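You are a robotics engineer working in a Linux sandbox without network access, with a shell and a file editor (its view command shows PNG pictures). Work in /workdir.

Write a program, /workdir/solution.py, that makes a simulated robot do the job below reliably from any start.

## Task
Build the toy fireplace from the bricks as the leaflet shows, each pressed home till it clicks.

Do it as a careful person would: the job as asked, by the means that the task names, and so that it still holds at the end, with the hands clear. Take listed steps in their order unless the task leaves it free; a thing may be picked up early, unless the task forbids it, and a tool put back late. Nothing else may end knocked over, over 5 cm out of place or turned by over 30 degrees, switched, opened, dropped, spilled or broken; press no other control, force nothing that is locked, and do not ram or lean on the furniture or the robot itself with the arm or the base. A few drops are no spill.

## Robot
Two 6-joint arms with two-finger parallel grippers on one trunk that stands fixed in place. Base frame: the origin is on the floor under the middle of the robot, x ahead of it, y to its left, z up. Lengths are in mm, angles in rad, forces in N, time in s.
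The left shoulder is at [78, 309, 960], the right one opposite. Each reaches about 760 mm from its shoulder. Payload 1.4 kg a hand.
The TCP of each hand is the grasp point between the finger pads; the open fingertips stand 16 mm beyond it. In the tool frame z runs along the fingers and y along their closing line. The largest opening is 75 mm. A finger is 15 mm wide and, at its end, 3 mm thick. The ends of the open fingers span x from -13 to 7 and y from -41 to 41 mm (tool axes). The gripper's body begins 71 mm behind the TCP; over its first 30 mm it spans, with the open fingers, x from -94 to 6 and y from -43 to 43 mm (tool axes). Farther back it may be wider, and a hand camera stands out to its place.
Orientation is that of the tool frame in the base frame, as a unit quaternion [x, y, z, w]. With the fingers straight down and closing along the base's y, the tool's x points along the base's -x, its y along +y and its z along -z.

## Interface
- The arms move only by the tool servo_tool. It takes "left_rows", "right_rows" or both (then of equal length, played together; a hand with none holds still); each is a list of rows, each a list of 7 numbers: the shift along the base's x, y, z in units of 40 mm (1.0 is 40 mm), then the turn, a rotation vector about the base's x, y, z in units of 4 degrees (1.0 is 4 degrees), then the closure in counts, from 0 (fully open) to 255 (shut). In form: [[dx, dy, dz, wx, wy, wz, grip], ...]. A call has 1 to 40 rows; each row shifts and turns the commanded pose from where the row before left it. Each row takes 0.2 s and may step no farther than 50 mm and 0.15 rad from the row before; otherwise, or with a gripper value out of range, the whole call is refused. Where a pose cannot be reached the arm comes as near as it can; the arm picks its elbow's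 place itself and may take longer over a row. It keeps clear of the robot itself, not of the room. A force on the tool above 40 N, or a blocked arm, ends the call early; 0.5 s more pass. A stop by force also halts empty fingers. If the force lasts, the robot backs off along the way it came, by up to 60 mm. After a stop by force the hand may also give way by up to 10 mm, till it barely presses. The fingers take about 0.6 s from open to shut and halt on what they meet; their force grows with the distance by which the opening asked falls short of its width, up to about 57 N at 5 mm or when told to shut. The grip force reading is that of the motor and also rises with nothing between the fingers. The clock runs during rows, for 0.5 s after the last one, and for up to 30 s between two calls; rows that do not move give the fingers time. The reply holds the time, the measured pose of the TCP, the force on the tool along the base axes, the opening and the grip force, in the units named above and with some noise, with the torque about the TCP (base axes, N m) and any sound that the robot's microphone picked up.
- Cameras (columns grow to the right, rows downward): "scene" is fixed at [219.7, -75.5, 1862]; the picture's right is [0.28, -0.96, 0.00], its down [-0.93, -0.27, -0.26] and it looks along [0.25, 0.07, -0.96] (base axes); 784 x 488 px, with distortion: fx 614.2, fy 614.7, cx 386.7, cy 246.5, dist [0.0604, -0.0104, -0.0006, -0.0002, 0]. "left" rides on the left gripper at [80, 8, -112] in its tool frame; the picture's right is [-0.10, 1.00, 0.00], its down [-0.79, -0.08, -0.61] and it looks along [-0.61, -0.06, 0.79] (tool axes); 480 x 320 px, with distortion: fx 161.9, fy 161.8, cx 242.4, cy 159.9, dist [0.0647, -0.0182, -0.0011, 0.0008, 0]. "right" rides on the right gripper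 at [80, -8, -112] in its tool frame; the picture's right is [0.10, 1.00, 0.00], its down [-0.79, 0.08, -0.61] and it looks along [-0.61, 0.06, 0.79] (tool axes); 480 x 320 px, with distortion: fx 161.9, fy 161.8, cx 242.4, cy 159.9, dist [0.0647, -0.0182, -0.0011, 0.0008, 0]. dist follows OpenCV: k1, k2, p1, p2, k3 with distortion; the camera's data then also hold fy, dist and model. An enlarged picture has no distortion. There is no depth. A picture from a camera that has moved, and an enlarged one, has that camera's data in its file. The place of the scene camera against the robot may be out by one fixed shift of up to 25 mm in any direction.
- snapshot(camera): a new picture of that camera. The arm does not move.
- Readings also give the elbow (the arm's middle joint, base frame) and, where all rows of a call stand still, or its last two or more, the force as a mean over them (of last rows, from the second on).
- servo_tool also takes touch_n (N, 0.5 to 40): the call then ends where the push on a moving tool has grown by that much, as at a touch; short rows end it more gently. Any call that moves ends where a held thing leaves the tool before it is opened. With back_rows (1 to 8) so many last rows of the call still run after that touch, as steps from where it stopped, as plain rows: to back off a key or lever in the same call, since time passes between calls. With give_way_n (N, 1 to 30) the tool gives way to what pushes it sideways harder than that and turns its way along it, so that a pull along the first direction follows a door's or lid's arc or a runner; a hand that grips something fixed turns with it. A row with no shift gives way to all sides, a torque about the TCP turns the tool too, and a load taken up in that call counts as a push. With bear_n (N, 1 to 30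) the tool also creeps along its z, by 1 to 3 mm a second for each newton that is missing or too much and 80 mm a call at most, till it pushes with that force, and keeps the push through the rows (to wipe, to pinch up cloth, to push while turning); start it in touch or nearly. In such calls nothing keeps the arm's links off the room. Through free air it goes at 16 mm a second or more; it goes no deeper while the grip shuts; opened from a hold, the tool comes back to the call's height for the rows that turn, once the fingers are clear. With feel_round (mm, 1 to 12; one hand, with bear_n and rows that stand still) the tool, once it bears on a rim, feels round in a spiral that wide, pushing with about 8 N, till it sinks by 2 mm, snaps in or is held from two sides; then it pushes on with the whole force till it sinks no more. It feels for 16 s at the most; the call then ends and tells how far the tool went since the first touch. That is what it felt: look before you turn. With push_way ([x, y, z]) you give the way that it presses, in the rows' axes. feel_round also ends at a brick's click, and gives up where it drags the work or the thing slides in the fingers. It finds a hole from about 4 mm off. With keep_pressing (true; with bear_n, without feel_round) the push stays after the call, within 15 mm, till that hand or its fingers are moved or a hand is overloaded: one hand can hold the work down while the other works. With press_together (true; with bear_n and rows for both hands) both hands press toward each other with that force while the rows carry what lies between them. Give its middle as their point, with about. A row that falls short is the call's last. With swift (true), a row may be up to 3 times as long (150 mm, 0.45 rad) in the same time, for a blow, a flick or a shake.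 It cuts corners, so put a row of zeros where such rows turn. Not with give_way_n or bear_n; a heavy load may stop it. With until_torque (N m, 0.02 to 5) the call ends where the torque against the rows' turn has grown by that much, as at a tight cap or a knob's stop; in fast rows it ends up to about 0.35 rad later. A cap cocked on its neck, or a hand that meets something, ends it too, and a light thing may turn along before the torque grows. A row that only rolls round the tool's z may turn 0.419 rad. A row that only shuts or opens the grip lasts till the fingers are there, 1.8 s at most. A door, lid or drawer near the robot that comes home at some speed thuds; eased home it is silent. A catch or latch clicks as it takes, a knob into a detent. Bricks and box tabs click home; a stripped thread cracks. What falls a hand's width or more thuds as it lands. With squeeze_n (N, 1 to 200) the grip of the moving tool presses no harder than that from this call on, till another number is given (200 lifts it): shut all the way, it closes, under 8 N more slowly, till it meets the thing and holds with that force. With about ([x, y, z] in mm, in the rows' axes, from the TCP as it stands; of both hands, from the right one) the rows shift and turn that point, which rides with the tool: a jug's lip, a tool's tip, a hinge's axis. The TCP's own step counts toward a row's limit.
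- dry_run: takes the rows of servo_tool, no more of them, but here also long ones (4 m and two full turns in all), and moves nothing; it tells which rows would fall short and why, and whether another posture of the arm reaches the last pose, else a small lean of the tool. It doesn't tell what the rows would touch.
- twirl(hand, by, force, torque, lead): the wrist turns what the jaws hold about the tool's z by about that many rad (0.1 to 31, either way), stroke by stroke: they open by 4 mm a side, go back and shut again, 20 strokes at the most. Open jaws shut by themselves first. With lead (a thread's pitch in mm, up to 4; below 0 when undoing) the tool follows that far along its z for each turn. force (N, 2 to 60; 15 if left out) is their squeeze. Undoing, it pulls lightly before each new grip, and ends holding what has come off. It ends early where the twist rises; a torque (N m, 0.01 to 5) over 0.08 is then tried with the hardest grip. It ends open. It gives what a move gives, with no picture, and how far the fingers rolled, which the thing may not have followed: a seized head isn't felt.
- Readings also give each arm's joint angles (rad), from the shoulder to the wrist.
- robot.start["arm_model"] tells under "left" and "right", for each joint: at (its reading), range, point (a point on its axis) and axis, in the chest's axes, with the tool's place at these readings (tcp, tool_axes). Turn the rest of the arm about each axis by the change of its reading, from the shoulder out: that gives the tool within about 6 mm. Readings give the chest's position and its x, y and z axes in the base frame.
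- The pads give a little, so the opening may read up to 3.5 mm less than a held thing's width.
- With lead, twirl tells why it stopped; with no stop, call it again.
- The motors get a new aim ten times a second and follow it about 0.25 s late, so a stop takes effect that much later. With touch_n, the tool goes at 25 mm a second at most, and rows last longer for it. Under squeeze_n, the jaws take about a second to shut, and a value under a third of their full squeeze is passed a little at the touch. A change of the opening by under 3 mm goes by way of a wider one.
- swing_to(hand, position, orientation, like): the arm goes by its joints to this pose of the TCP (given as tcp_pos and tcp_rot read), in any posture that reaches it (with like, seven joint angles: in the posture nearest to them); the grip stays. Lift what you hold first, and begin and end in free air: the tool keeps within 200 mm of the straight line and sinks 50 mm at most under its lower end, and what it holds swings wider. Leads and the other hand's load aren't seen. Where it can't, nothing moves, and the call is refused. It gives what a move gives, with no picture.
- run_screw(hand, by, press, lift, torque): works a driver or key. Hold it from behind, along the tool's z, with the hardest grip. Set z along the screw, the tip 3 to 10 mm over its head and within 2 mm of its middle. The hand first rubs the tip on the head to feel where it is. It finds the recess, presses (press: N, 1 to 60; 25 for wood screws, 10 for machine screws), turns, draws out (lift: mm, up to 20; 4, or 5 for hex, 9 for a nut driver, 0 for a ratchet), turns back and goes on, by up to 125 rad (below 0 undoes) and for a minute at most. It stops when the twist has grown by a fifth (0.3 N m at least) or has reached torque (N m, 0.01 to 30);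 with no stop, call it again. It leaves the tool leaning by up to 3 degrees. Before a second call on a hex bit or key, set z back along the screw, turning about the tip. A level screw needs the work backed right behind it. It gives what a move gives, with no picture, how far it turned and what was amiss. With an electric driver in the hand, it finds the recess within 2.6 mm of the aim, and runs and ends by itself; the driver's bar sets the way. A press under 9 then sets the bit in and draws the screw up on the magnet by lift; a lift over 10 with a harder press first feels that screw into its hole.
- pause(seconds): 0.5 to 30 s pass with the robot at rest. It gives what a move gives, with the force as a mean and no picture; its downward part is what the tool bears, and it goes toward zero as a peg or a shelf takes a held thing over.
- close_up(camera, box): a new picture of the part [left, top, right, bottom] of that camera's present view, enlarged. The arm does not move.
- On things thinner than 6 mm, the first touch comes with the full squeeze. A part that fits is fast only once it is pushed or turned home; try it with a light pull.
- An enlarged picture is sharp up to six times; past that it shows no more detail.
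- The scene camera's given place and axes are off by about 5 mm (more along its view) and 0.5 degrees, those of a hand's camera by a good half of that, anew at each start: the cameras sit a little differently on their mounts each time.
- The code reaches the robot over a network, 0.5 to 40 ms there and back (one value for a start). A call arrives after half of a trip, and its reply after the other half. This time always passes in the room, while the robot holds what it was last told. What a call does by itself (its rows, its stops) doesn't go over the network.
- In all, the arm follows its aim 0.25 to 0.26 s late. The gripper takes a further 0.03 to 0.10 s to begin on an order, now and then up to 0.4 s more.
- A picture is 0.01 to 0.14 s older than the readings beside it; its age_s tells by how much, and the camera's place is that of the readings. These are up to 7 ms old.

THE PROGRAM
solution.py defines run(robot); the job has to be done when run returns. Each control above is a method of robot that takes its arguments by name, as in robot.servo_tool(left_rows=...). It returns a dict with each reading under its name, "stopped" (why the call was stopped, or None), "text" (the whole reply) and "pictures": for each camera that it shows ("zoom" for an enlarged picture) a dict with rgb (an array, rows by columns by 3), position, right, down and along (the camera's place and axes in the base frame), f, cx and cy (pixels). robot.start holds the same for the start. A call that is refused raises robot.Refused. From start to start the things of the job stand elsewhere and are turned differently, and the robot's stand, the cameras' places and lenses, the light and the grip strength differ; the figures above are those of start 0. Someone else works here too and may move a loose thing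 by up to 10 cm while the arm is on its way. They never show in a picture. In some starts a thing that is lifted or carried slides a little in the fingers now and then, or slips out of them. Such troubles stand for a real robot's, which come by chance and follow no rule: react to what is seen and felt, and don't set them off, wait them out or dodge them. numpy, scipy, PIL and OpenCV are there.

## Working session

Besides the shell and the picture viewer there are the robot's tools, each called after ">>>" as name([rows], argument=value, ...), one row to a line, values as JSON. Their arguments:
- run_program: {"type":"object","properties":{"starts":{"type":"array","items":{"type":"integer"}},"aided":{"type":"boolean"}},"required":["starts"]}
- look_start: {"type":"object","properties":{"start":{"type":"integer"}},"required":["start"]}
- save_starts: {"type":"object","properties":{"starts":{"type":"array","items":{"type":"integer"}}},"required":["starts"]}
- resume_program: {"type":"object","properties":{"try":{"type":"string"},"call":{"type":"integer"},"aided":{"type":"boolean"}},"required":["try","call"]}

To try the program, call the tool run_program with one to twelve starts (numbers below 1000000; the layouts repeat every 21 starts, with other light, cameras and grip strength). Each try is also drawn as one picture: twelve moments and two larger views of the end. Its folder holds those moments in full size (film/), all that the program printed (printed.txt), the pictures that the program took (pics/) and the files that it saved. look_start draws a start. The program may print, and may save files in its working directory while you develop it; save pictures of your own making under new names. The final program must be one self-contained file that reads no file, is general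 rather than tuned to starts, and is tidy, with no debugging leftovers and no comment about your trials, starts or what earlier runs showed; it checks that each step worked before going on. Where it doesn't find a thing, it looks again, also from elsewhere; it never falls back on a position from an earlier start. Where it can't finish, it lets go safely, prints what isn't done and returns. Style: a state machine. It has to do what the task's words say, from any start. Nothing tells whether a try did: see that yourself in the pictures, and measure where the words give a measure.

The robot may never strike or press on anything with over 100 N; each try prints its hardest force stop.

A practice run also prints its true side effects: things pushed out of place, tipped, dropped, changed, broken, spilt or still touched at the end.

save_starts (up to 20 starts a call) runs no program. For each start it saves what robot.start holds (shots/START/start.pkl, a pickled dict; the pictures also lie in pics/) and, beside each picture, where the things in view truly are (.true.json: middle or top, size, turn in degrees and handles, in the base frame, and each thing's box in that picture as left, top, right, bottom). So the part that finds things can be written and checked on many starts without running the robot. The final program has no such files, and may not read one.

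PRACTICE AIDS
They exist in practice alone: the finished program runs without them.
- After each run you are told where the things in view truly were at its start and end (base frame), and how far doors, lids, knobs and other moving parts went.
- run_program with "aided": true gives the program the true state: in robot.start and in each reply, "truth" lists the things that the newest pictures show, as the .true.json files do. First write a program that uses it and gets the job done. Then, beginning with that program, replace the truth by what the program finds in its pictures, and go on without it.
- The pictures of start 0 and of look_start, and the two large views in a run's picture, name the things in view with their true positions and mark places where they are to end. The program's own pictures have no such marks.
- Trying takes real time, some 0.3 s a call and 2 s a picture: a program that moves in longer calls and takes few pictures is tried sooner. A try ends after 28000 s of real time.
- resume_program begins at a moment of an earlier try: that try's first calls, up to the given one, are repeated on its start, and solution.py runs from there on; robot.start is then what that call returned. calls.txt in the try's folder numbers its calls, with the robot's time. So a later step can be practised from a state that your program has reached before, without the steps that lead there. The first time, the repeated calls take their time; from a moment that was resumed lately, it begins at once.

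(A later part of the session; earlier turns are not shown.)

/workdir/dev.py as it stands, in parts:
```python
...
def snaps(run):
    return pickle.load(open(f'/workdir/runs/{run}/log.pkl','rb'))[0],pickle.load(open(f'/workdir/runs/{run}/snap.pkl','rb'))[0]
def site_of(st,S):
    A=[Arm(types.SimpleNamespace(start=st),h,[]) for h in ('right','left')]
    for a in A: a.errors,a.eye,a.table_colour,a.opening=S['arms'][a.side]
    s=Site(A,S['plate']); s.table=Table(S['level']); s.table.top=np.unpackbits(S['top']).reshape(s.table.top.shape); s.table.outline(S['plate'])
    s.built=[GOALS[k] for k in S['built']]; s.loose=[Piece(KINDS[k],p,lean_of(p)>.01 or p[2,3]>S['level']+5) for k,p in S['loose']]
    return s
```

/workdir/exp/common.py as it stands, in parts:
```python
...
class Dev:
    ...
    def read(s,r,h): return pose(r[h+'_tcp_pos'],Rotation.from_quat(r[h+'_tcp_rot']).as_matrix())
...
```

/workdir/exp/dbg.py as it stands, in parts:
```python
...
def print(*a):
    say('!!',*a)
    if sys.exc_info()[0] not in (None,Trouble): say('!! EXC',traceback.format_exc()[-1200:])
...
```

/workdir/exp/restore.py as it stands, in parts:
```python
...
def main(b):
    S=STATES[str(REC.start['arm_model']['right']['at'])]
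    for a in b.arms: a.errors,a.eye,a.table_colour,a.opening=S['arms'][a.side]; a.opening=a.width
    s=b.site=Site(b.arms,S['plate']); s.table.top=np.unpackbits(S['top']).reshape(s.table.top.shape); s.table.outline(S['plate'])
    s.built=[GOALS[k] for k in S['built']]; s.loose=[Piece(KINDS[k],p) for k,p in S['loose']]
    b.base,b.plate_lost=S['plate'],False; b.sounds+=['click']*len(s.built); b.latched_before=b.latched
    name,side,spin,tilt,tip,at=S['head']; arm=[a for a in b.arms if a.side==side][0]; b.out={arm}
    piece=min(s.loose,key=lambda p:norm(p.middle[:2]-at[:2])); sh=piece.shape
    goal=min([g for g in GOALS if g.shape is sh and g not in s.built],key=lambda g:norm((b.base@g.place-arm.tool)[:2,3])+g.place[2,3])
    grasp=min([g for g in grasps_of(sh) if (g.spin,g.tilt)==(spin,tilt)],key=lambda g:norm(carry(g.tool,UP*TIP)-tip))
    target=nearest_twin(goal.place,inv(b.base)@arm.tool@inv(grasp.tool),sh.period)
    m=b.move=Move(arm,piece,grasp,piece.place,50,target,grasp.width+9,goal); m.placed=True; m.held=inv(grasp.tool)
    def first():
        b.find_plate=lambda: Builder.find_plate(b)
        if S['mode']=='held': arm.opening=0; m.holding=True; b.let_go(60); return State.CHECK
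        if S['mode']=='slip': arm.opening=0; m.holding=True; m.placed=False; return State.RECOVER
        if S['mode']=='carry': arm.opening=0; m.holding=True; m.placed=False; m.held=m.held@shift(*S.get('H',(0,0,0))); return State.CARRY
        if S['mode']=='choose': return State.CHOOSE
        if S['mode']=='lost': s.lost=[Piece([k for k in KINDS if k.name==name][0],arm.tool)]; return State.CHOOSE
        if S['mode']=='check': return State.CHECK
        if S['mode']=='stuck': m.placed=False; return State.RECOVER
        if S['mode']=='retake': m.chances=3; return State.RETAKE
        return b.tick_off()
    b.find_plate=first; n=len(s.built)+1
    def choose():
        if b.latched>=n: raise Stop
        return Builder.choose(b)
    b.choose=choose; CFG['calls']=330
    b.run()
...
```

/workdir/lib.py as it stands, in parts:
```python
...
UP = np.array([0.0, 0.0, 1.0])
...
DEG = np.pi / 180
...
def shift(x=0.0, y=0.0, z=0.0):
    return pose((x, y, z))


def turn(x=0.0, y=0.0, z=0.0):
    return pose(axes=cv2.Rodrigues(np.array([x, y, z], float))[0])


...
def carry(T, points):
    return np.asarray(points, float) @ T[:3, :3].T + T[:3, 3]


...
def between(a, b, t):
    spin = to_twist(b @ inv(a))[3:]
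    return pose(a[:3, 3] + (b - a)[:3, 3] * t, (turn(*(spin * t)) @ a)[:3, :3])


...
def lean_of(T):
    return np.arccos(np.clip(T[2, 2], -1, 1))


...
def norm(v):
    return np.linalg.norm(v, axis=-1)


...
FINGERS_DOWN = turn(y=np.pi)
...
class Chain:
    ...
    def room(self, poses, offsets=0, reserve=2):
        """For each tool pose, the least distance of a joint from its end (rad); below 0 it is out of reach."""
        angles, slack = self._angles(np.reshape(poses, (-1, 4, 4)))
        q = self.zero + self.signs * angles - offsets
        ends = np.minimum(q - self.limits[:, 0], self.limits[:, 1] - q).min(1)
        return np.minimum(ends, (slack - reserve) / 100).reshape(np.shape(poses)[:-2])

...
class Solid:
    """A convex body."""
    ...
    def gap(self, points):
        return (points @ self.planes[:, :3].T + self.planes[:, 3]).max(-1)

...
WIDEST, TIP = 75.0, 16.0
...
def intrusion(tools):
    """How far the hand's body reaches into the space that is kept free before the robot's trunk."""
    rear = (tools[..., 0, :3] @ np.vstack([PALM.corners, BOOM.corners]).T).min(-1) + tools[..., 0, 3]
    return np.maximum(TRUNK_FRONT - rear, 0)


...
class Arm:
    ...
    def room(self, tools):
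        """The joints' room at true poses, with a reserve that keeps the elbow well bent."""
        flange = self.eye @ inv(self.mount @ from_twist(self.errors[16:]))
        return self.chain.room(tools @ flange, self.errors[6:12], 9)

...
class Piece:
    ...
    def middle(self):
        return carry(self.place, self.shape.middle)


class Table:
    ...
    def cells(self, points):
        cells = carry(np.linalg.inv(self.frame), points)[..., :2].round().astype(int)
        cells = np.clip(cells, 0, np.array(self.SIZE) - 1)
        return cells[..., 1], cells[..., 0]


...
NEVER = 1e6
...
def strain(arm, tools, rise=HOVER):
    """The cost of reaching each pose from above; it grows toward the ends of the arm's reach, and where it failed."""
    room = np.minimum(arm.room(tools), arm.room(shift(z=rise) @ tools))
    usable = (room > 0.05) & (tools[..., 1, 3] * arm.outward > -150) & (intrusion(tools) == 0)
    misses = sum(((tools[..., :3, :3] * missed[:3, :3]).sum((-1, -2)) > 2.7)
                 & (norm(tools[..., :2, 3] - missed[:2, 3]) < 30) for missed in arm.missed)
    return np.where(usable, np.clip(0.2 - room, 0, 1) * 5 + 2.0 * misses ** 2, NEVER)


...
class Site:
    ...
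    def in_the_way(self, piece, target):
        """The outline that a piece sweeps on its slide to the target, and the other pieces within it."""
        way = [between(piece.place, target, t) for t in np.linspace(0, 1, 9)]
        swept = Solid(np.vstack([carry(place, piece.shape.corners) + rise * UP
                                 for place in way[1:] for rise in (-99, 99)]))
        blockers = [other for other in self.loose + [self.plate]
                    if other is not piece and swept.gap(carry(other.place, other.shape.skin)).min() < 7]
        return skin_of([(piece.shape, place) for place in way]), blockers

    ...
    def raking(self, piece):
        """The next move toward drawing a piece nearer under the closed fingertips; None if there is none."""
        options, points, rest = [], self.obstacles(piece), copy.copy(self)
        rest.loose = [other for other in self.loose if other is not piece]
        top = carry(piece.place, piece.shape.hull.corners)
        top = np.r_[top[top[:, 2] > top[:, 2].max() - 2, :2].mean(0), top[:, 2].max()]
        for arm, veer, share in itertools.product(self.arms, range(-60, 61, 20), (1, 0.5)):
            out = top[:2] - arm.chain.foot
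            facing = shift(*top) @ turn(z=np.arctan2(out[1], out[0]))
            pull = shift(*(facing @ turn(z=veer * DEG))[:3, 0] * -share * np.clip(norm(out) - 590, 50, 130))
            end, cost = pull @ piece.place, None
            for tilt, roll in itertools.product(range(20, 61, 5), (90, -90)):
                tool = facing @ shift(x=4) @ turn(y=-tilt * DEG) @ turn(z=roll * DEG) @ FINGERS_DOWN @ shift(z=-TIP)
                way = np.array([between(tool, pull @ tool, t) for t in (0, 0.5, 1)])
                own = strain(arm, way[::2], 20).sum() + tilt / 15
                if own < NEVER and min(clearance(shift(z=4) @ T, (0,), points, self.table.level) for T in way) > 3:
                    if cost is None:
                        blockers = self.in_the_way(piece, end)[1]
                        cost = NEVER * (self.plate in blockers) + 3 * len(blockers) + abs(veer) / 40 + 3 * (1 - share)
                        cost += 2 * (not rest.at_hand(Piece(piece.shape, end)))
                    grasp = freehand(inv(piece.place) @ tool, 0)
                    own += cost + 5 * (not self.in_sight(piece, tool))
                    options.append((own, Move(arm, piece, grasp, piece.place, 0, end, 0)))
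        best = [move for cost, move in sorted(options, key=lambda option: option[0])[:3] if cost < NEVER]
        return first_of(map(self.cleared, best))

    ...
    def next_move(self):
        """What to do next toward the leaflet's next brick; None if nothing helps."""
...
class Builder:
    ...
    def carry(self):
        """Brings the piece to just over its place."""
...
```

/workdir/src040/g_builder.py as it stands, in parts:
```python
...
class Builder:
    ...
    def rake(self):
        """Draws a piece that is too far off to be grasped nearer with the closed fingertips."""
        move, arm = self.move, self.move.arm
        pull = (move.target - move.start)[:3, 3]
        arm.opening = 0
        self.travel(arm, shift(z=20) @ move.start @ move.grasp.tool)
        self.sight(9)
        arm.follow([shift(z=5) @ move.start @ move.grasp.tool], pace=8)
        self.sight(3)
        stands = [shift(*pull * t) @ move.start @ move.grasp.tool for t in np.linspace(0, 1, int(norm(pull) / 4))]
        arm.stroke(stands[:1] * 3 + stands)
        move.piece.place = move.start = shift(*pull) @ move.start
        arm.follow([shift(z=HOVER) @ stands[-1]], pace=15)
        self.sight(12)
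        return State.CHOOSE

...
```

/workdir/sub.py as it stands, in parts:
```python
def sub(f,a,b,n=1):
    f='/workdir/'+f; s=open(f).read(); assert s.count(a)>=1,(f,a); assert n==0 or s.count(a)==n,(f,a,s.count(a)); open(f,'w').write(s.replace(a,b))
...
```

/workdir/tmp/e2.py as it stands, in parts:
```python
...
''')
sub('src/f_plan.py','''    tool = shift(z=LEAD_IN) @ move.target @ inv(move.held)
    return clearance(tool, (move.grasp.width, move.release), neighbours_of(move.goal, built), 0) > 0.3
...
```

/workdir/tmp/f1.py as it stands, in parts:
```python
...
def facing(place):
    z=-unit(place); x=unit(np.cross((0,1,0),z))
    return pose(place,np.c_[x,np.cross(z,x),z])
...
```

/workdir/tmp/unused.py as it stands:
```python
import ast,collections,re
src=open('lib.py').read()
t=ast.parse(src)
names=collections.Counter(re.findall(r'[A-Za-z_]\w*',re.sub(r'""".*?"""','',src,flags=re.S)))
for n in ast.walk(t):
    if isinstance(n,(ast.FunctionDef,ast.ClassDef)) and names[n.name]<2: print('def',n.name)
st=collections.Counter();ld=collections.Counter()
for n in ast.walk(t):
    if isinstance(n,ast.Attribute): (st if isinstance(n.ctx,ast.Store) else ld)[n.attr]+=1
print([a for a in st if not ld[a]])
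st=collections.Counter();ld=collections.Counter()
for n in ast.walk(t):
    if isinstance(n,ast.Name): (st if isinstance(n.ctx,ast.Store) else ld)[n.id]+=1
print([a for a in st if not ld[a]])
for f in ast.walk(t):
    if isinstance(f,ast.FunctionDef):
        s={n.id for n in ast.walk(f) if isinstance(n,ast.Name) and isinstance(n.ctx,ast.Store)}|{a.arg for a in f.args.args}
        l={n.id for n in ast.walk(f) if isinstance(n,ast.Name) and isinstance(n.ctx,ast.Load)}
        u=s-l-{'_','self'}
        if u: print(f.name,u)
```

```bash
cd /workdir && ./py - <<'E'
from sub import sub
f='src/f_plan.py'
sub(f,'''    return np.where(usable, np.clip(0.2 - room, 0, 1) * 5 + 2.0 * misses ** 2, NEVER)''',
'''    return np.where(usable & (misses < 6), np.clip(0.2 - room, 0, 1) * 5 + 2.0 * misses ** 2, NEVER)''')
sub(f,'''        """The outline that a piece sweeps on its slide to the target, and the other pieces within it."""
        way = [between(piece.place, target, t) for t in np.linspace(0, 1, 9)]
        swept = Solid(np.vstack([carry(place, piece.shape.corners) + rise * UP
                                 for place in way[1:] for rise in (-99, 99)]))
        blockers = [other for other in self.loose + [self.plate]
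                    if other is not piece and swept.gap(carry(other.place, other.shape.skin)).min() < 7]
''','''        """The outline that a piece sweeps on its slide to the target, and the other pieces that it runs into."""
        way = [between(piece.place, target, t) for t in np.linspace(0, 1, 9)]
        here, swept = (Solid(np.vstack([carry(place, piece.shape.corners) + rise * UP
                                        for place in part for rise in (-99, 99)])) for part in (way[:1], way[1:]))
        skins = {other: carry(other.place, other.shape.skin) for other in self.loose + [self.plate]}
        blockers = [other for other, skin in skins.items()
                    if other is not piece and swept.gap(skin).min() < min(7, here.gap(skin).min() + 4)]
''')
sub(f,'''        """The next move toward drawing a piece nearer under the closed fingertips; None if there is none."""''',
'''        """The next move toward sliding a piece into reach under the closed fingertips; None if there is none."""''')
sub(f,'''        for arm, veer, share in itertools.product(self.arms, range(-60, 61, 20), (1, 0.5)):
''','''        for arm, veer, share in itertools.product(self.arms, range(-180, 180, 20), (1, 0.5)):
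''')
sub(f,'''            end, cost = pull @ piece.place, None
            for tilt, roll in itertools.product(range(20, 61, 5), (90, -90)):
''','''            end, cost = pull @ piece.place, None
            inset, inset_after = self.table.inset[self.table.cells(np.array([top, carry(pull, top)]))]
            if inset_after < min(inset, 25) or (abs(veer) > 60 and norm(out) > 500):
                continue
            for tilt, roll in itertools.product(range(0, 61, 5), (90, -90)):
''')
sub(f,"own = strain(arm, way[::2], 20).sum() + tilt / 15","own = strain(arm, way[::2], 20).sum() + abs(tilt - 20) / 15")
E
cat lib.py | head -5; ./build.sh; cat > tmp/t1.py <<'E'
from dev import *
def show(m):
    if not m: print('  None'); return
    t=m.start@m.grasp.tool
    print('  ',m.piece.shape.name,m.arm.side,'w',m.grasp.width,'lean %.0f'%(180-lean_of(t)/DEG),m.start[:2,3].round(),'->',m.target[:2,3].round(),'cam',carry(t,(80,0,-112)).round(),'goal' if m.goal else '')
st,SN=snaps('041_start2003'); n,S=[x for x in SN if x[0]<=440][-1]; s=site_of(st,S)
for k in range(8):
    t=time.time(); m=s.next_move(); show(m); print('   %.1fs'%(time.time()-t))
    if not m: break
    if m.grasp.width: m.arm.missed+=[m.start@m.grasp.tool]*2
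    else: m.piece.place=m.target; show(s.next_move()); break
st,SN=snaps('041_start2005'); n,S=[x for x in SN if x[0]<=313][-1]; s=site_of(st,S)
t=time.time(); m=s.next_move(); show(m); print('   %.1fs'%(time.time()-t))
E
./py tmp/t1.py
```

```text
"""Builds the toy fireplace of the leaflet on the green base plate.

The states (see Builder):
    FIND_PLATE -> CALIBRATE -> SURVEY -> CHOOSE
    CHOOSE -> PICK -> CARRY -> SEAT -> CHECK -> CHOOSE      the leaflet's next brick
   red 2x2 brick left w 31.6 lean 40 [203.  63.] -> [240. -60.] cam [321. 144. 802.] 
   6.8s
   red 2x2 brick left w 31.6 lean 40 [203.  63.] -> [240. -60.] cam [321. 144. 802.] 
   1.7s
   red 2x2 brick left w 31.6 lean 40 [203.  63.] -> [240. -60.] cam [321. 144. 802.] 
   1.8s
   green base plate right w 25.3 lean 10 [370. -22.] -> [390. -62.] cam [313. -21. 861.] 
   4.0s
   green base plate right w 25.3 lean 10 [370. -22.] -> [390. -62.] cam [313. -53. 861.] 
   4.1s
   green base plate left w 25.3 lean 10 [370. -22.] -> [390. -62.] cam [313.  11. 861.] 
   4.2s
   green base plate left w 25.3 lean 20 [370. -22.] -> [390. -62.] cam [295. -21. 843.] 
   4.7s
   green base plate right w 25.3 lean 10 [370. -22.] -> [390. -62.] cam [401. -62. 861.] 
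   3.8s
   beige 2x3 plate right w 0 lean 20 [ 455. -148.] -> [ 408. -166.] cam [ 452. -237.  876.] 
   6.2s
```

```bash
cd /workdir && ./py - <<'E'
from sub import sub
f='src/f_plan.py'
sub(f,'''            for tilt, roll in itertools.product(range(0, 61, 5), (90, -90)):
''','''            for tilt, roll in attitudes:
''')
sub(f,'''        for arm, veer, share in itertools.product(self.arms, range(-180, 180, 20), (1, 0.5)):
''','''        attitudes = [*itertools.product(range(20, 61, 5), (90, -90)), *itertools.product((0,), range(-90, 91, 15))]
        for arm, veer, share in itertools.product(self.arms, range(-180, 180, 20), (1, 0.5)):
''')
E
./build.sh; ./py tmp/t1.py
cat > tmp/t2.py <<'E'
from dev import *
import re
# same choices as before at all logged rakes and drags?
for run in sorted(os.path.basename(d) for d in glob.glob('runs/04[01]_*')+glob.glob('runs/039_*')):
    txt=open(f'runs/{run}/log.txt').read(); st,SN=snaps(run)
    for m in re.finditer(r'(\d+) CHOOSE -> (RAKE|DRAG)\n(=====.*)',txt):
        S=[x for x in SN if x[0]==int(m[1])][-1][1]; s=site_of(st,S); t=time.time(); mv=s.next_move()
        old=np.array(re.findall(r'\[(.*?)\]',m[3])[-1].split(),float)[:2]
        print(run,m[1],m[2],'same' if mv and norm(mv.target[:2,3]-old)<2 else ('DIFF',m[3],mv and (mv.piece.shape.name,mv.target[:2,3])),'%.0fs'%(time.time()-t),flush=True)
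E
timeout 560 ./py tmp/t2.py
```

```text
   red 2x2 brick left w 31.6 lean 40 [203.  63.] -> [240. -60.] cam [321. 144. 802.] 
   4.9s
   red 2x2 brick left w 31.6 lean 40 [203.  63.] -> [240. -60.] cam [321. 144. 802.] 
   1.2s
   red 2x2 brick left w 31.6 lean 40 [203.  63.] -> [240. -60.] cam [321. 144. 802.] 
   1.3s
   green base plate right w 25.3 lean 10 [370. -22.] -> [390. -62.] cam [313. -21. 861.] 
   3.6s
   green base plate right w 25.3 lean 10 [370. -22.] -> [390. -62.] cam [313. -53. 861.] 
   4.0s
   green base plate left w 25.3 lean 10 [370. -22.] -> [390. -62.] cam [313.  11. 861.] 
   4.8s
   green base plate left w 25.3 lean 20 [370. -22.] -> [390. -62.] cam [295. -21. 843.] 
   4.5s
   green base plate right w 25.3 lean 10 [370. -22.] -> [390. -62.] cam [401. -62. 861.] 
   4.1s
   beige 2x3 plate right w 0 lean 20 [ 455. -148.] -> [ 408. -166.] cam [ 452. -237.  876.] 
   7.2s
039_start100 106 DRAG same 14s
039_start100 118 RAKE same 3s
039_start101 78 DRAG same 6s
039_start103 102 RAKE same 3s
039_start103 117 RAKE same 3s
039_start103 132 RAKE same 3s
039_start103 156 RAKE same 2s
039_start93 79 DRAG same 4s
039_start93 107 RAKE same 2s
039_start94 92 DRAG same 6s
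039_start95 87 DRAG same 7s
039_start96 94 DRAG same 7s
039_start96 106 RAKE same 4s
039_start96 626 RAKE same 5s
039_start97 81 DRAG same 6s
039_start97 96 RAKE same 3s
039_start98 82 DRAG same 5s
039_start99 96 DRAG same 6s
040_start1001 81 DRAG same 6s
040_start1002 95 DRAG same 8s
040_start1003 91 DRAG same 8s
040_start1003 103 RAKE same 3s
040_start1004 78 DRAG same 6s
040_start1006 102 RAKE same 3s
040_start1006 117 RAKE same 3s
040_start1006 141 RAKE same 2s
040_start1008 84 DRAG same 5s
040_start1008 118 RAKE same 2s
040_start1008 126 RAKE same 3s
040_start1010 79 DRAG same 4s
040_start1010 105 RAKE same 2s
040_start1011 131 RAKE same 2s
040_start1012 129 DRAG same 6s
041_start2002 80 DRAG same 4s
041_start2002 93 RAKE same 3s
041_start2004 82 DRAG same 5s
041_start2004 112 RAKE same 2s
041_start2005 98 DRAG same 5s
041_start2006 87 DRAG same 4s
041_start2007 78 DRAG same 4s
041_start2007 90 DRAG same 4s
041_start2007 102 RAKE same 2s
041_start2008 80 DRAG same 5s
041_start2008 95 DRAG same 5s
041_start2008 109 RAKE same 3s
041_start2009 81 DRAG same 5s
```

```bash
cd /workdir && grep -n "TRUNK_FRONT\b" src/*.py | head -3; grep -n "^PALM\|^BOOM" -A1 src/*.py; cat > tmp/t3.py <<'E'
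from dev import *
st,SN=snaps('041_start2003'); n,S=[x for x in SN if x[0]<=440][-1]; s=site_of(st,S)
p=min(s.loose,key=lambda p:p.middle[0]); top=np.r_[p.middle[:2],p.place[2,3]+23.4]; print(top,s.table.inset[s.table.cells(top)])
for arm in s.arms:
    out=top[:2]-arm.chain.foot; facing=shift(*top)@turn(z=np.arctan2(out[1],out[0]))
    for tilt in (0,-10,-20):
        print(arm.side,tilt,[ (roll,round(float(arm.room(t)),2),int(intrusion(t))) for roll in range(-90,91,15) for t in [facing@shift(x=4)@turn(y=-tilt*DEG)@turn(z=roll*DEG)@FINGERS_DOWN@shift(z=-TIP)]])
E
./py tmp/t3.py; grep -h -B1 "robot's body" runs/0[34]*/log.txt | grep -v "^--" | grep play | cut -c1-30 | wc -l;  grep -l "robot's body" runs/0*/log.txt
```

```text
src/d_arm.py:5:TRUNK_FRONT = 150.0
src/d_arm.py:49:    return np.maximum(TRUNK_FRONT - rear, 0)
src/d_arm.py:14:PALM = slab((-66, (9, -95), (-62, 62)), (-101, (9, -95), (-62, 62)))
src/d_arm.py-15-WRIST = slab((-101, (-9, -79), (-35, 35)), (-135, (20, -115), (-68, 68)), (-270, (20, -115), (-68, 68)))
src/d_arm.py:16:BOOM = slab((-98, (62, 108), (-28, 28)), (-145, (-10, 108), (-28, 28)))
src/d_arm.py-17-
[203.2   62.94 764.59] 32.5
right 0 [(-90, 0.15, 56), (-75, 0.14, 55), (-60, 0.13, 56), (-45, 0.11, 55), (-30, 0.09, 47), (-15, 0.07, 32), (0, 0.04, 10), (15, 0.02, 7), (30, -0.01, 20), (45, -0.03, 40), (60, -0.05, 52), (75, -0.06, 58), (90, -0.07, 56)]
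right -10 [(-90, 0.14, 48), (-75, 0.13, 48), (-60, 0.12, 48), (-45, 0.11, 47), (-30, 0.09, 39), (-15, 0.06, 24), (0, 0.04, 3), (15, 0.02, 2), (30, -0.0, 15), (45, -0.02, 34), (60, -0.04, 47), (75, -0.05, 53), (90, -0.06, 50)]
right -20 [(-90, 0.13, 41), (-75, 0.13, 40), (-60, 0.12, 41), (-45, 0.1, 39), (-30, 0.08, 31), (-15, 0.06, 15), (0, 0.04, 0), (15, 0.02, 0), (30, -0.0, 11), (45, -0.02, 30), (60, -0.04, 42), (75, -0.05, 47), (90, -0.05, 44)]
left 0 [(-90, 0.05, 58), (-75, 0.06, 55), (-60, 0.08, 44), (-45, 0.11, 27), (-30, 0.14, 6), (-15, 0.17, 6), (0, 0.21, 24), (15, 0.24, 41), (30, 0.28, 52), (45, 0.31, 56), (60, 0.33, 53), (75, 0.35, 56), (90, 0.36, 51)]
left -10 [(-90, 0.07, 50), (-75, 0.08, 47), (-60, 0.09, 37), (-45, 0.12, 20), (-30, 0.15, 0), (-15, 0.18, 0), (0, 0.21, 13), (15, 0.24, 30), (30, 0.27, 41), (45, 0.3, 45), (60, 0.32, 42), (75, 0.34, 45), (90, 0.35, 41)]
left -20 [(-90, 0.08, 41), (-75, 0.09, 39), (-60, 0.1, 30), (-45, 0.12, 13), (-30, 0.15, 0), (-15, 0.18, 0), (0, 0.21, 1), (15, 0.24, 18), (30, 0.27, 30), (45, 0.29, 34), (60, 0.31, 31), (75, 0.33, 34), (90, 0.34, 30)]
28
runs/015_start8/log.txt
runs/022_start29/log.txt
runs/022_start4/log.txt
runs/030_start46/log.txt
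runs/031_start46/log.txt
runs/036_start71/log.txt
runs/041_start2003/log.txt
```

```bash
cd /workdir && sed -i 's/\*itertools.product((0,), range(-90, 91, 15))\]/*itertools.product((-15,), range(-90, 91, 15))]/' src/f_plan.py && awk 'length>120' src/*.py; ./build.sh; ./py tmp/t1.py; ./py mkrestore.py 041_start2003:427:choose 041_start2005:312:choose; sed -i 's/s.loose=\[Piece(KINDS\[k\],p) for k,p in S\[.loose.\]\]/s.loose=[Piece(KINDS[k],p,lean_of(p)>.01) for k,p in S["loose"]]/; s/    b.find_plate=first; n=len/    b.out=set(b.arms); b.find_plate=first; n=len/' exp/restore.py; grep -c lean_of exp/restore.py; ./build.sh rec dbg cfg starts restore
```

```text
   red 2x2 brick left w 31.6 lean 40 [203.  63.] -> [240. -60.] cam [321. 144. 802.] 
   6.0s
   red 2x2 brick left w 31.6 lean 40 [203.  63.] -> [240. -60.] cam [321. 144. 802.] 
   1.9s
   red 2x2 brick left w 31.6 lean 40 [203.  63.] -> [240. -60.] cam [321. 144. 802.] 
   1.4s
   red 2x2 brick left w 0 lean 15 [203.  63.] -> [211. 112.] cam [202. 106. 908.] 
   3.0s
   red 2x2 brick left w 31.6 lean 20 [211. 112.] -> [48. 16.] cam [193. 138. 901.] goal
   beige 2x3 plate right w 0 lean 20 [ 455. -148.] -> [ 408. -166.] cam [ 452. -237.  876.] 
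   4.8s
1
```

>>> resume_program(try="041_start2005", call=312)

```text
start 2005: the program ran to its end; ended at 627 s after 96 calls; force stops 0; side effects: none; picture: runs/047_start2005/film.png
truly, at the start (base frame, mm): green base plate middle [552.0, -141.0, 745.0], turned 98.0 degrees; black one-by-four brick middle [622.0, 60.0, 752.0], turned 134.0 degrees; black one-by-four brick middle [412.0, -514.0, 752.0], turned -135.0 degrees; orange two-by-two sloped brick middle [447.0, -263.0, 752.0], turned -129.0 degrees; beige two-by-three building plate middle [459.0, 279.0, 745.0], turned 39.0 degrees; beige two-by-three building plate middle [673.0, -99.0, 745.0], turned 113.0 degrees; red two-by-two brick middle [478.0, 44.0, 752.0], turned -175.0 degrees; red two-by-two brick middle [377.0, 43.0, 752.0], turned 29.0 degrees; red two-by-two brick middle [460.0, 109.0, 752.0], turned 131.0 degrees; red two-by-two brick middle [627.0, -307.0, 752.0], turned 78.0 degrees; white two-by-six arch brick middle [521.0, -421.0, 752.0], turned 87.0 degrees; white one-by-two brick middle [478.0, -316.0, 752.0], turned 173.0 degrees; white one-by-two brick middle [393.0, 374.0, 752.0], turned -178.0 degrees; brown two-by-four building plate middle [574.0, 177.0, 745.0], turned 95.0 degrees; brown two-by-four building plate middle [551.0, 32.0, 745.0], turned 96.0 degrees; grey two-by-two sloped brick middle [487.0, -512.0, 752.0], turned -132.0 degrees
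truly, at the end (base frame, mm): green base plate middle [517.0, -140.0, 745.0], turned 96.0 degrees; black one-by-four brick middle [557.0, -136.0, 777.0], turned 96.0 degrees; black one-by-four brick middle [557.0, -136.0, 758.0], turned -84.0 degrees; orange two-by-two sloped brick middle [533.0, -139.0, 758.0], turned -174.0 degrees; beige two-by-three building plate middle [503.0, -166.0, 752.0], turned -84.0 degrees; beige two-by-three building plate middle [498.0, -118.0, 752.0], turned -84.0 degrees; red two-by-two brick middle [478.0, 44.0, 752.0], turned -175.0 degrees; red two-by-two brick middle [377.0, 43.0, 752.0], turned 29.0 degrees; red two-by-two brick middle [460.0, 109.0, 752.0], turned 131.0 degrees; red two-by-two brick middle [627.0, -307.0, 752.0], turned 78.0 degrees; white two-by-six arch brick middle [521.0, -421.0, 752.0], turned 87.0 degrees; white one-by-two brick middle [478.0, -316.0, 752.0], turned 173.0 degrees; white one-by-two brick middle [393.0, 374.0, 752.0], turned -178.0 degrees; brown two-by-four building plate middle [574.0, 177.0, 745.0], turned 95.0 degrees; brown two-by-four building plate middle [551.0, 32.0, 745.0], turned 96.0 degrees; grey two-by-two sloped brick middle [487.0, -512.0, 752.0], turned -132.0 degrees
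built 5 latched 5 finished False calls 96 real 207
```

>>> resume_program(try="041_start2003", call=427)

```text
start 2003: the program ran to its end; ended at 747 s after 61 calls; force stops 0; side effects: none; picture: runs/048_start2003/film.png
truly, at the start (base frame, mm): green base plate middle [391.0, -15.0, 745.0], turned -90.0 degrees; black one-by-four brick middle [363.0, 436.0, 752.0], turned 23.0 degrees; black one-by-four brick middle [397.0, -333.0, 752.0], turned 27.0 degrees; orange two-by-two sloped brick middle [295.0, -110.0, 752.0], turned -78.0 degrees; beige two-by-three building plate middle [485.0, 27.0, 745.0], turned 25.0 degrees; beige two-by-three building plate middle [486.0, -153.0, 745.0], turned -83.0 degrees; red two-by-two brick middle [348.0, 254.0, 752.0], turned 29.0 degrees; red two-by-two brick middle [519.0, 261.0, 752.0], turned 8.0 degrees; red two-by-two brick middle [565.0, 341.0, 752.0], turned 68.0 degrees; red two-by-two brick middle [234.0, -114.0, 752.0], turned 107.0 degrees; white two-by-six arch brick middle [360.0, -251.0, 752.0], turned 152.0 degrees; white one-by-two brick middle [507.0, -387.0, 752.0], turned -102.0 degrees; white one-by-two brick middle [499.0, 130.0, 752.0], turned 159.0 degrees; brown two-by-four building plate middle [412.0, 136.0, 745.0], turned -68.0 degrees; brown two-by-four building plate middle [249.0, 159.0, 745.0], turned -48.0 degrees; grey two-by-two sloped brick middle [244.0, -294.0, 752.0], turned -84.0 degrees
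truly, at the end (base frame, mm): green base plate middle [382.0, -19.0, 745.0], turned -90.0 degrees; black one-by-four brick middle [342.0, -19.0, 758.0], turned -90.0 degrees; black one-by-four brick middle [342.0, -19.0, 777.0], turned 90.0 degrees; orange two-by-two sloped brick middle [366.0, -19.0, 758.0], turned 0.0 degrees; beige two-by-three building plate middle [398.0, 5.0, 752.0], turned -90.0 degrees; beige two-by-three building plate middle [398.0, -43.0, 752.0], turned -90.0 degrees; red two-by-two brick middle [366.0, -67.0, 758.0], turned 90.0 degrees; red two-by-two brick middle [366.0, 29.0, 777.0], turned 90.0 degrees; red two-by-two brick middle [366.0, 29.0, 758.0], turned 180.0 degrees; red two-by-two brick middle [366.0, -67.0, 777.0], turned 180.0 degrees; white two-by-six arch brick middle [360.0, -251.0, 752.0], turned 152.0 degrees; white one-by-two brick middle [507.0, -387.0, 752.0], turned -102.0 degrees; white one-by-two brick middle [499.0, 130.0, 752.0], turned 159.0 degrees; brown two-by-four building plate middle [412.0, 136.0, 745.0], turned -68.0 degrees; brown two-by-four building plate middle [249.0, 159.0, 745.0], turned -48.0 degrees; grey two-by-two sloped brick middle [244.0, -294.0, 752.0], turned -84.0 degrees
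built 9 latched 9 finished False calls 61 real 111
```

```bash
cd /workdir; for r in 047_start2005 048_start2003; do echo == $r; cut -c1-150 runs/$r/log.txt | grep -v -e gauge -e 'RECOVER ->' | head -70; done
```

```text
== 047_start2005
0 CHOOSE -> RAKE
===== 4 beige 2x3 plate right spin 0 tilt 0 [1.3 -14.7 9.9] [455 -148 90] [408 -166 90]
   fallen: w 0 tool 20>20 piece 22>22
    3 sight [0.90] [-0.1 -9.1 18.3 -0.3 0.2 -0.1] z 6.2
    5 sight [0.88] [-1.6 -1.3 4.4 -0.2 0.4 -0.1] z 6.0
    9 sight [0.26] [1.2 -10.6 27.5 0.2 -0.4 0.1] z 6.0
    9 sight  [1.2 -10.6 27.5 0.2 -0.4 0.1] z 6.0
9 RAKE -> None
!! RAKE: the beige 2x3 plate is not where it was
11 CHOOSE -> SEARCH
     15 any ['beige 2x3 plate'] [447 -152 747] [0.86] h -2.5 beige 2x3 plate [447.5 -152.4 745.6] lean 24 True
15 SEARCH -> CHOOSE
  loose 15 missing [] doubts []
15 CHOOSE -> PICK
===== 4 beige 2x3 plate right spin 0 tilt 0 [0.0 0.0 1.2] [449 -152 91] [400 -560 -0]
   fallen: w 48 tool 24>0 piece 24>0
    17 sight [0.92] [0.6 -9.9 30.7 -1.9 0.9 0.4] z 6.5
    19 sight [0.90] [1.1 -7.7 16.9 -0.3 0.4 0.1] z 6.6
    21 sight [0.91] [0.1 -0.1 0.2 -0.0 0.3 -0.1] z 6.8
23 PICK -> TUMBLE
    25 hand [0.88] [0.0 -0.7 0.1 -0.1 -0.2 0.3] w 46.8
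28 TUMBLE -> CHOOSE
28 CHOOSE -> SEARCH
     32 id [405 -567] ('beige 2x3 plate', '[402.5 -562.8 735.1 0.5]')
32 SEARCH -> CHOOSE
  loose 15 missing [] doubts []
32 CHOOSE -> PICK
===== 4 beige 2x3 plate right spin 0 tilt 0 [6.0 0.0 3.0] [403 -563 1] GOAL
    35 sight [0.02] [0.2 0.7 33.1 0.2 -0.4 0.2] z -0.0
    35 sight  [0.2 0.7 33.1 0.2 -0.4 0.2] z -0.0
35 PICK -> None
!! PICK: the beige 2x3 plate is not where it was
37 CHOOSE -> SEARCH
     41 id [403 -633] ('beige 2x3 plate', '[399.1 -632.5 735.1 -177.4]')
     42 id [465 -330]
42 SEARCH -> CHOOSE
  loose 15 missing [] doubts []
42 CHOOSE -> PICK
===== 4 beige 2x3 plate right spin 90 tilt 30 [0.0 0.0 6.5] [399 -632 -177] [400 -600 180]
    44 sight [0.85] [-0.1 1.1 29.9 -0.0 -0.0 -0.0] z 4.8
    46 sight [0.77] [0.8 0.2 9.9 -0.1 -0.0 -0.2] z 4.7
    48 sight [0.78] [-0.9 -1.4 -0.5 -0.1 0.1 -0.3] z 5.0
50 PICK -> SET_DOWN
    52 hand [0.85] [-0.0 1.5 0.5 0.8 -0.5 0.2] w 46.3
    56 sight [0.84] [0.6 -2.1 29.3 -0.2 0.0 -0.2] z 4.9
56 SET_DOWN -> CHOOSE
56 CHOOSE -> PICK
===== 4 beige 2x3 plate right spin 0 tilt 0 [6.0 0.0 3.0] [401 -601 0] GOAL
    58 sight [0.91] [-2.6 -3.8 37.3 -0.4 -0.1 -0.3] z 3.1
    60 sight [0.89] [-1.5 -1.4 10.9 0.1 0.3 -0.1] z 3.4
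    62 sight [0.89] [-0.0 -1.6 1.4 -0.0 -0.1 -0.0] z 3.3
    64 sight [0.89] [-0.2 -0.6 -1.0 -0.1 -0.1 0.1] z 3.4
66 PICK -> CARRY
    68 hand [0.82] [0.2 0.1 0.9 -0.4 0.4 0.2] w 30.7
    69 model [0.86] [506.6 -137.9 735.6] -82.5
71 CARRY -> SEAT
82 SEAT -> CHECK
83 CHECK -> PRESS
    93 push 5 ['click']
95 PRESS -> CHECK
96 CHECK -> CHOOSE
== 048_start2003
0 CHOOSE -> PICK
===== 8 red 2x2 brick left spin 0 tilt 40 [0.0 0.0 14.0] [203 62 -145] [240 -60 -120]
    3 sight [0.90] [-1.7 -0.3 31.0 0.0 0.2 0.3] z 0.4
    5 sight [0.86] [-0.5 -0.8 13.4 0.1 0.3 0.1] z 0.6
    play 6 left ["left hand out of reach, approached as far as the arm can: row 2 (row 2: the arm would meet the robot's body; short by 4.0 mm and 0.0
6 PICK -> None
!! PICK: the left arm fell short
8 CHOOSE -> PICK
===== 8 red 2x2 brick left spin 0 tilt 40 [0.0 0.0 14.0] [202 63 -146] [240 -60 -90]
    10 sight [0.89] [0.3 0.2 32.5 -0.1 0.2 -0.3] z 0.3
    12 sight [0.88] [0.3 0.2 13.5 -0.1 0.2 -0.2] z 0.6
    play 13 left ["left hand out of reach, approached as far as the arm can: row 3 (row 3: the arm would meet the robot's body; short by 4.0 mm and 0.
13 PICK -> None
!! PICK: the left arm fell short
15 CHOOSE -> PICK
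===== 8 red 2x2 brick left spin 0 tilt 40 [0.0 0.0 14.0] [203 63 -146] [240 -60 -90]
    17 sight [0.90] [0.4 -0.5 32.1 -0.2 0.2 -0.3] z 0.1
    19 sight [0.89] [-1.1 -0.4 13.4 -0.2 0.2 0.2] z 0.7
    play 20 left ["left hand out of reach, approached as far as the arm can: row 2 (row 2: the arm would meet the robot's body; short by 4.0 mm and 0.
20 PICK -> None
!! PICK: the left arm fell short
22 CHOOSE -> RAKE
===== 8 red 2x2 brick left spin 0 tilt 0 [0.2 4.0 23.5] [203 63 -145] [211 113 -145]
    24 sight [0.85] [-1.0 -0.3 21.0 -0.0 -0.0 -0.4] z 1.1
    26 sight [0.83] [-0.7 0.4 5.5 0.0 -0.0 -0.1] z 1.0
    29 sight [0.82] [-4.8 3.5 30.1 0.1 0.3 -0.5] z 1.2
29 RAKE -> CHOOSE
29 CHOOSE -> RAKE
===== 8 red 2x2 brick left spin 0 tilt 0 [-0.2 4.0 23.5] [204 112 -145] [247 85 -145]
    31 sight [0.84] [-2.3 -0.9 20.5 0.2 0.6 0.5] z 1.1
    33 sight [0.85] [-1.9 -0.2 5.9 -0.2 0.4 0.0] z 1.1
    36 sight [0.86] [-2.9 7.9 29.4 -0.2 -0.2 1.7] z 1.3
36 RAKE -> CHOOSE
36 CHOOSE -> PICK
===== 8 red 2x2 brick left spin 0 tilt 0 [0.0 0.0 9.5] [237 90 -57] GOAL
    38 sight [0.91] [-1.0 -0.6 33.8 0.1 -0.1 -0.2] z -0.2
    40 sight [0.90] [-0.6 -0.0 18.3 0.1 -0.0 -0.2] z 0.2
    42 sight [0.90] [-0.8 -0.1 0.3 0.0 0.0 0.0] z 0.2
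44 PICK -> CARRY
    46 hand [0.91] [0.7 -0.0 0.4 -0.0 -0.1 0.2] w 30.6
    47 model [0.87] [371.6 -20.4 740.8] 89.9
50 CARRY -> SEAT
    57 push 9 ['click']
60 SEAT -> CHECK
61 CHECK -> CHOOSE
```

```bash
cd /workdir; sed -i 's/"""Draws a piece that is too far off to be grasped nearer with the closed fingertips."""/"""Slides a piece that cannot be grasped where it lies to a handier place, under the closed fingertips."""/' src/g_builder.py; ./build.sh; rm -rf src049; cp -r src src049; sed -n 1,40p solution.py; awk 'length>120' solution.py; ./py tmp/unused.py; grep -n -i -E "open\(|pickle|truth|imwrite|trial|start [0-9]|debug|TODO" solution.py; grep -n "print(" solution.py; python3 -m py_compile solution.py && md5sum solution.py; python3 -m pyflakes solution.py 2>&1 | head
```

```text
"""Builds the toy fireplace of the leaflet on the green base plate.

The states (see Builder):
    FIND_PLATE -> CALIBRATE -> SURVEY -> CHOOSE
    CHOOSE -> PICK -> CARRY -> SEAT -> CHECK -> CHOOSE      the leaflet's next brick
    CHECK -> PRESS or RETAKE                                it has not clicked
    CHOOSE -> RAKE, DRAG, or PICK -> SET_DOWN               a brick or the base plate is out of reach
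    CHOOSE -> SEARCH, PICK -> TUMBLE, or MEND               a brick is gone, has fallen over, or has popped loose
    CHOOSE -> INSPECT -> WITHDRAW -> DONE                   all are in place
    any state -> RECOVER, and in the end WITHDRAW           a step has failed
"""
import collections
import copy
import enum
import functools
import itertools
import re

import cv2
import numpy as np
from scipy.sparse.csgraph import connected_components
from scipy.spatial import ConvexHull, cKDTree
from scipy.spatial.transform import Rotation

# ---------------------------------------------------------------- poses (4 x 4, mm)

UP = np.array([0.0, 0.0, 1.0])
COMPASS = np.array([(1.0, 0, 0), (-1, 0, 0), (0, 1, 0), (0, -1, 0)])
DEG = np.pi / 180


def pose(place=(0, 0, 0), axes=np.eye(3)):
    T = np.eye(4)
    T[:3, :3], T[:3, 3] = axes, place
    return T


def shift(x=0.0, y=0.0, z=0.0):
    return pose((x, y, z))

def __len__
def find_plate
def calibrate
def survey
def choose
def tumble
def drag
def rake
def retake
def mend
def inspect
def recover
def withdraw
[]
['_', 'LIKELY', 'STIFFNESS', 'CELL', 'SIZE']
1438:                todo = best > own
1439:                if kind not in tried and todo.any():
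1441:                    reach = np.min([strain(arm, bases[todo] @ (place @ grasp.tool), headroom(goal, built))
1443:                    best[todo] = np.minimum(best[todo], own + reach)
1775:                print(f"{state.name}: {trouble}")
2442:        print("Not seen in place: " + ", ".join(goal.shape.name for goal in amiss - seen))
2482:                print(f"WITHDRAW: {trouble}")
2486:        print("The fireplace is built." if self.finished else "Not done: " + (", ".join(left) or "the last check"))
18054b39dbd416bd4988b084908ec7cc  solution.py
python3.13: No module named pyflakes
```

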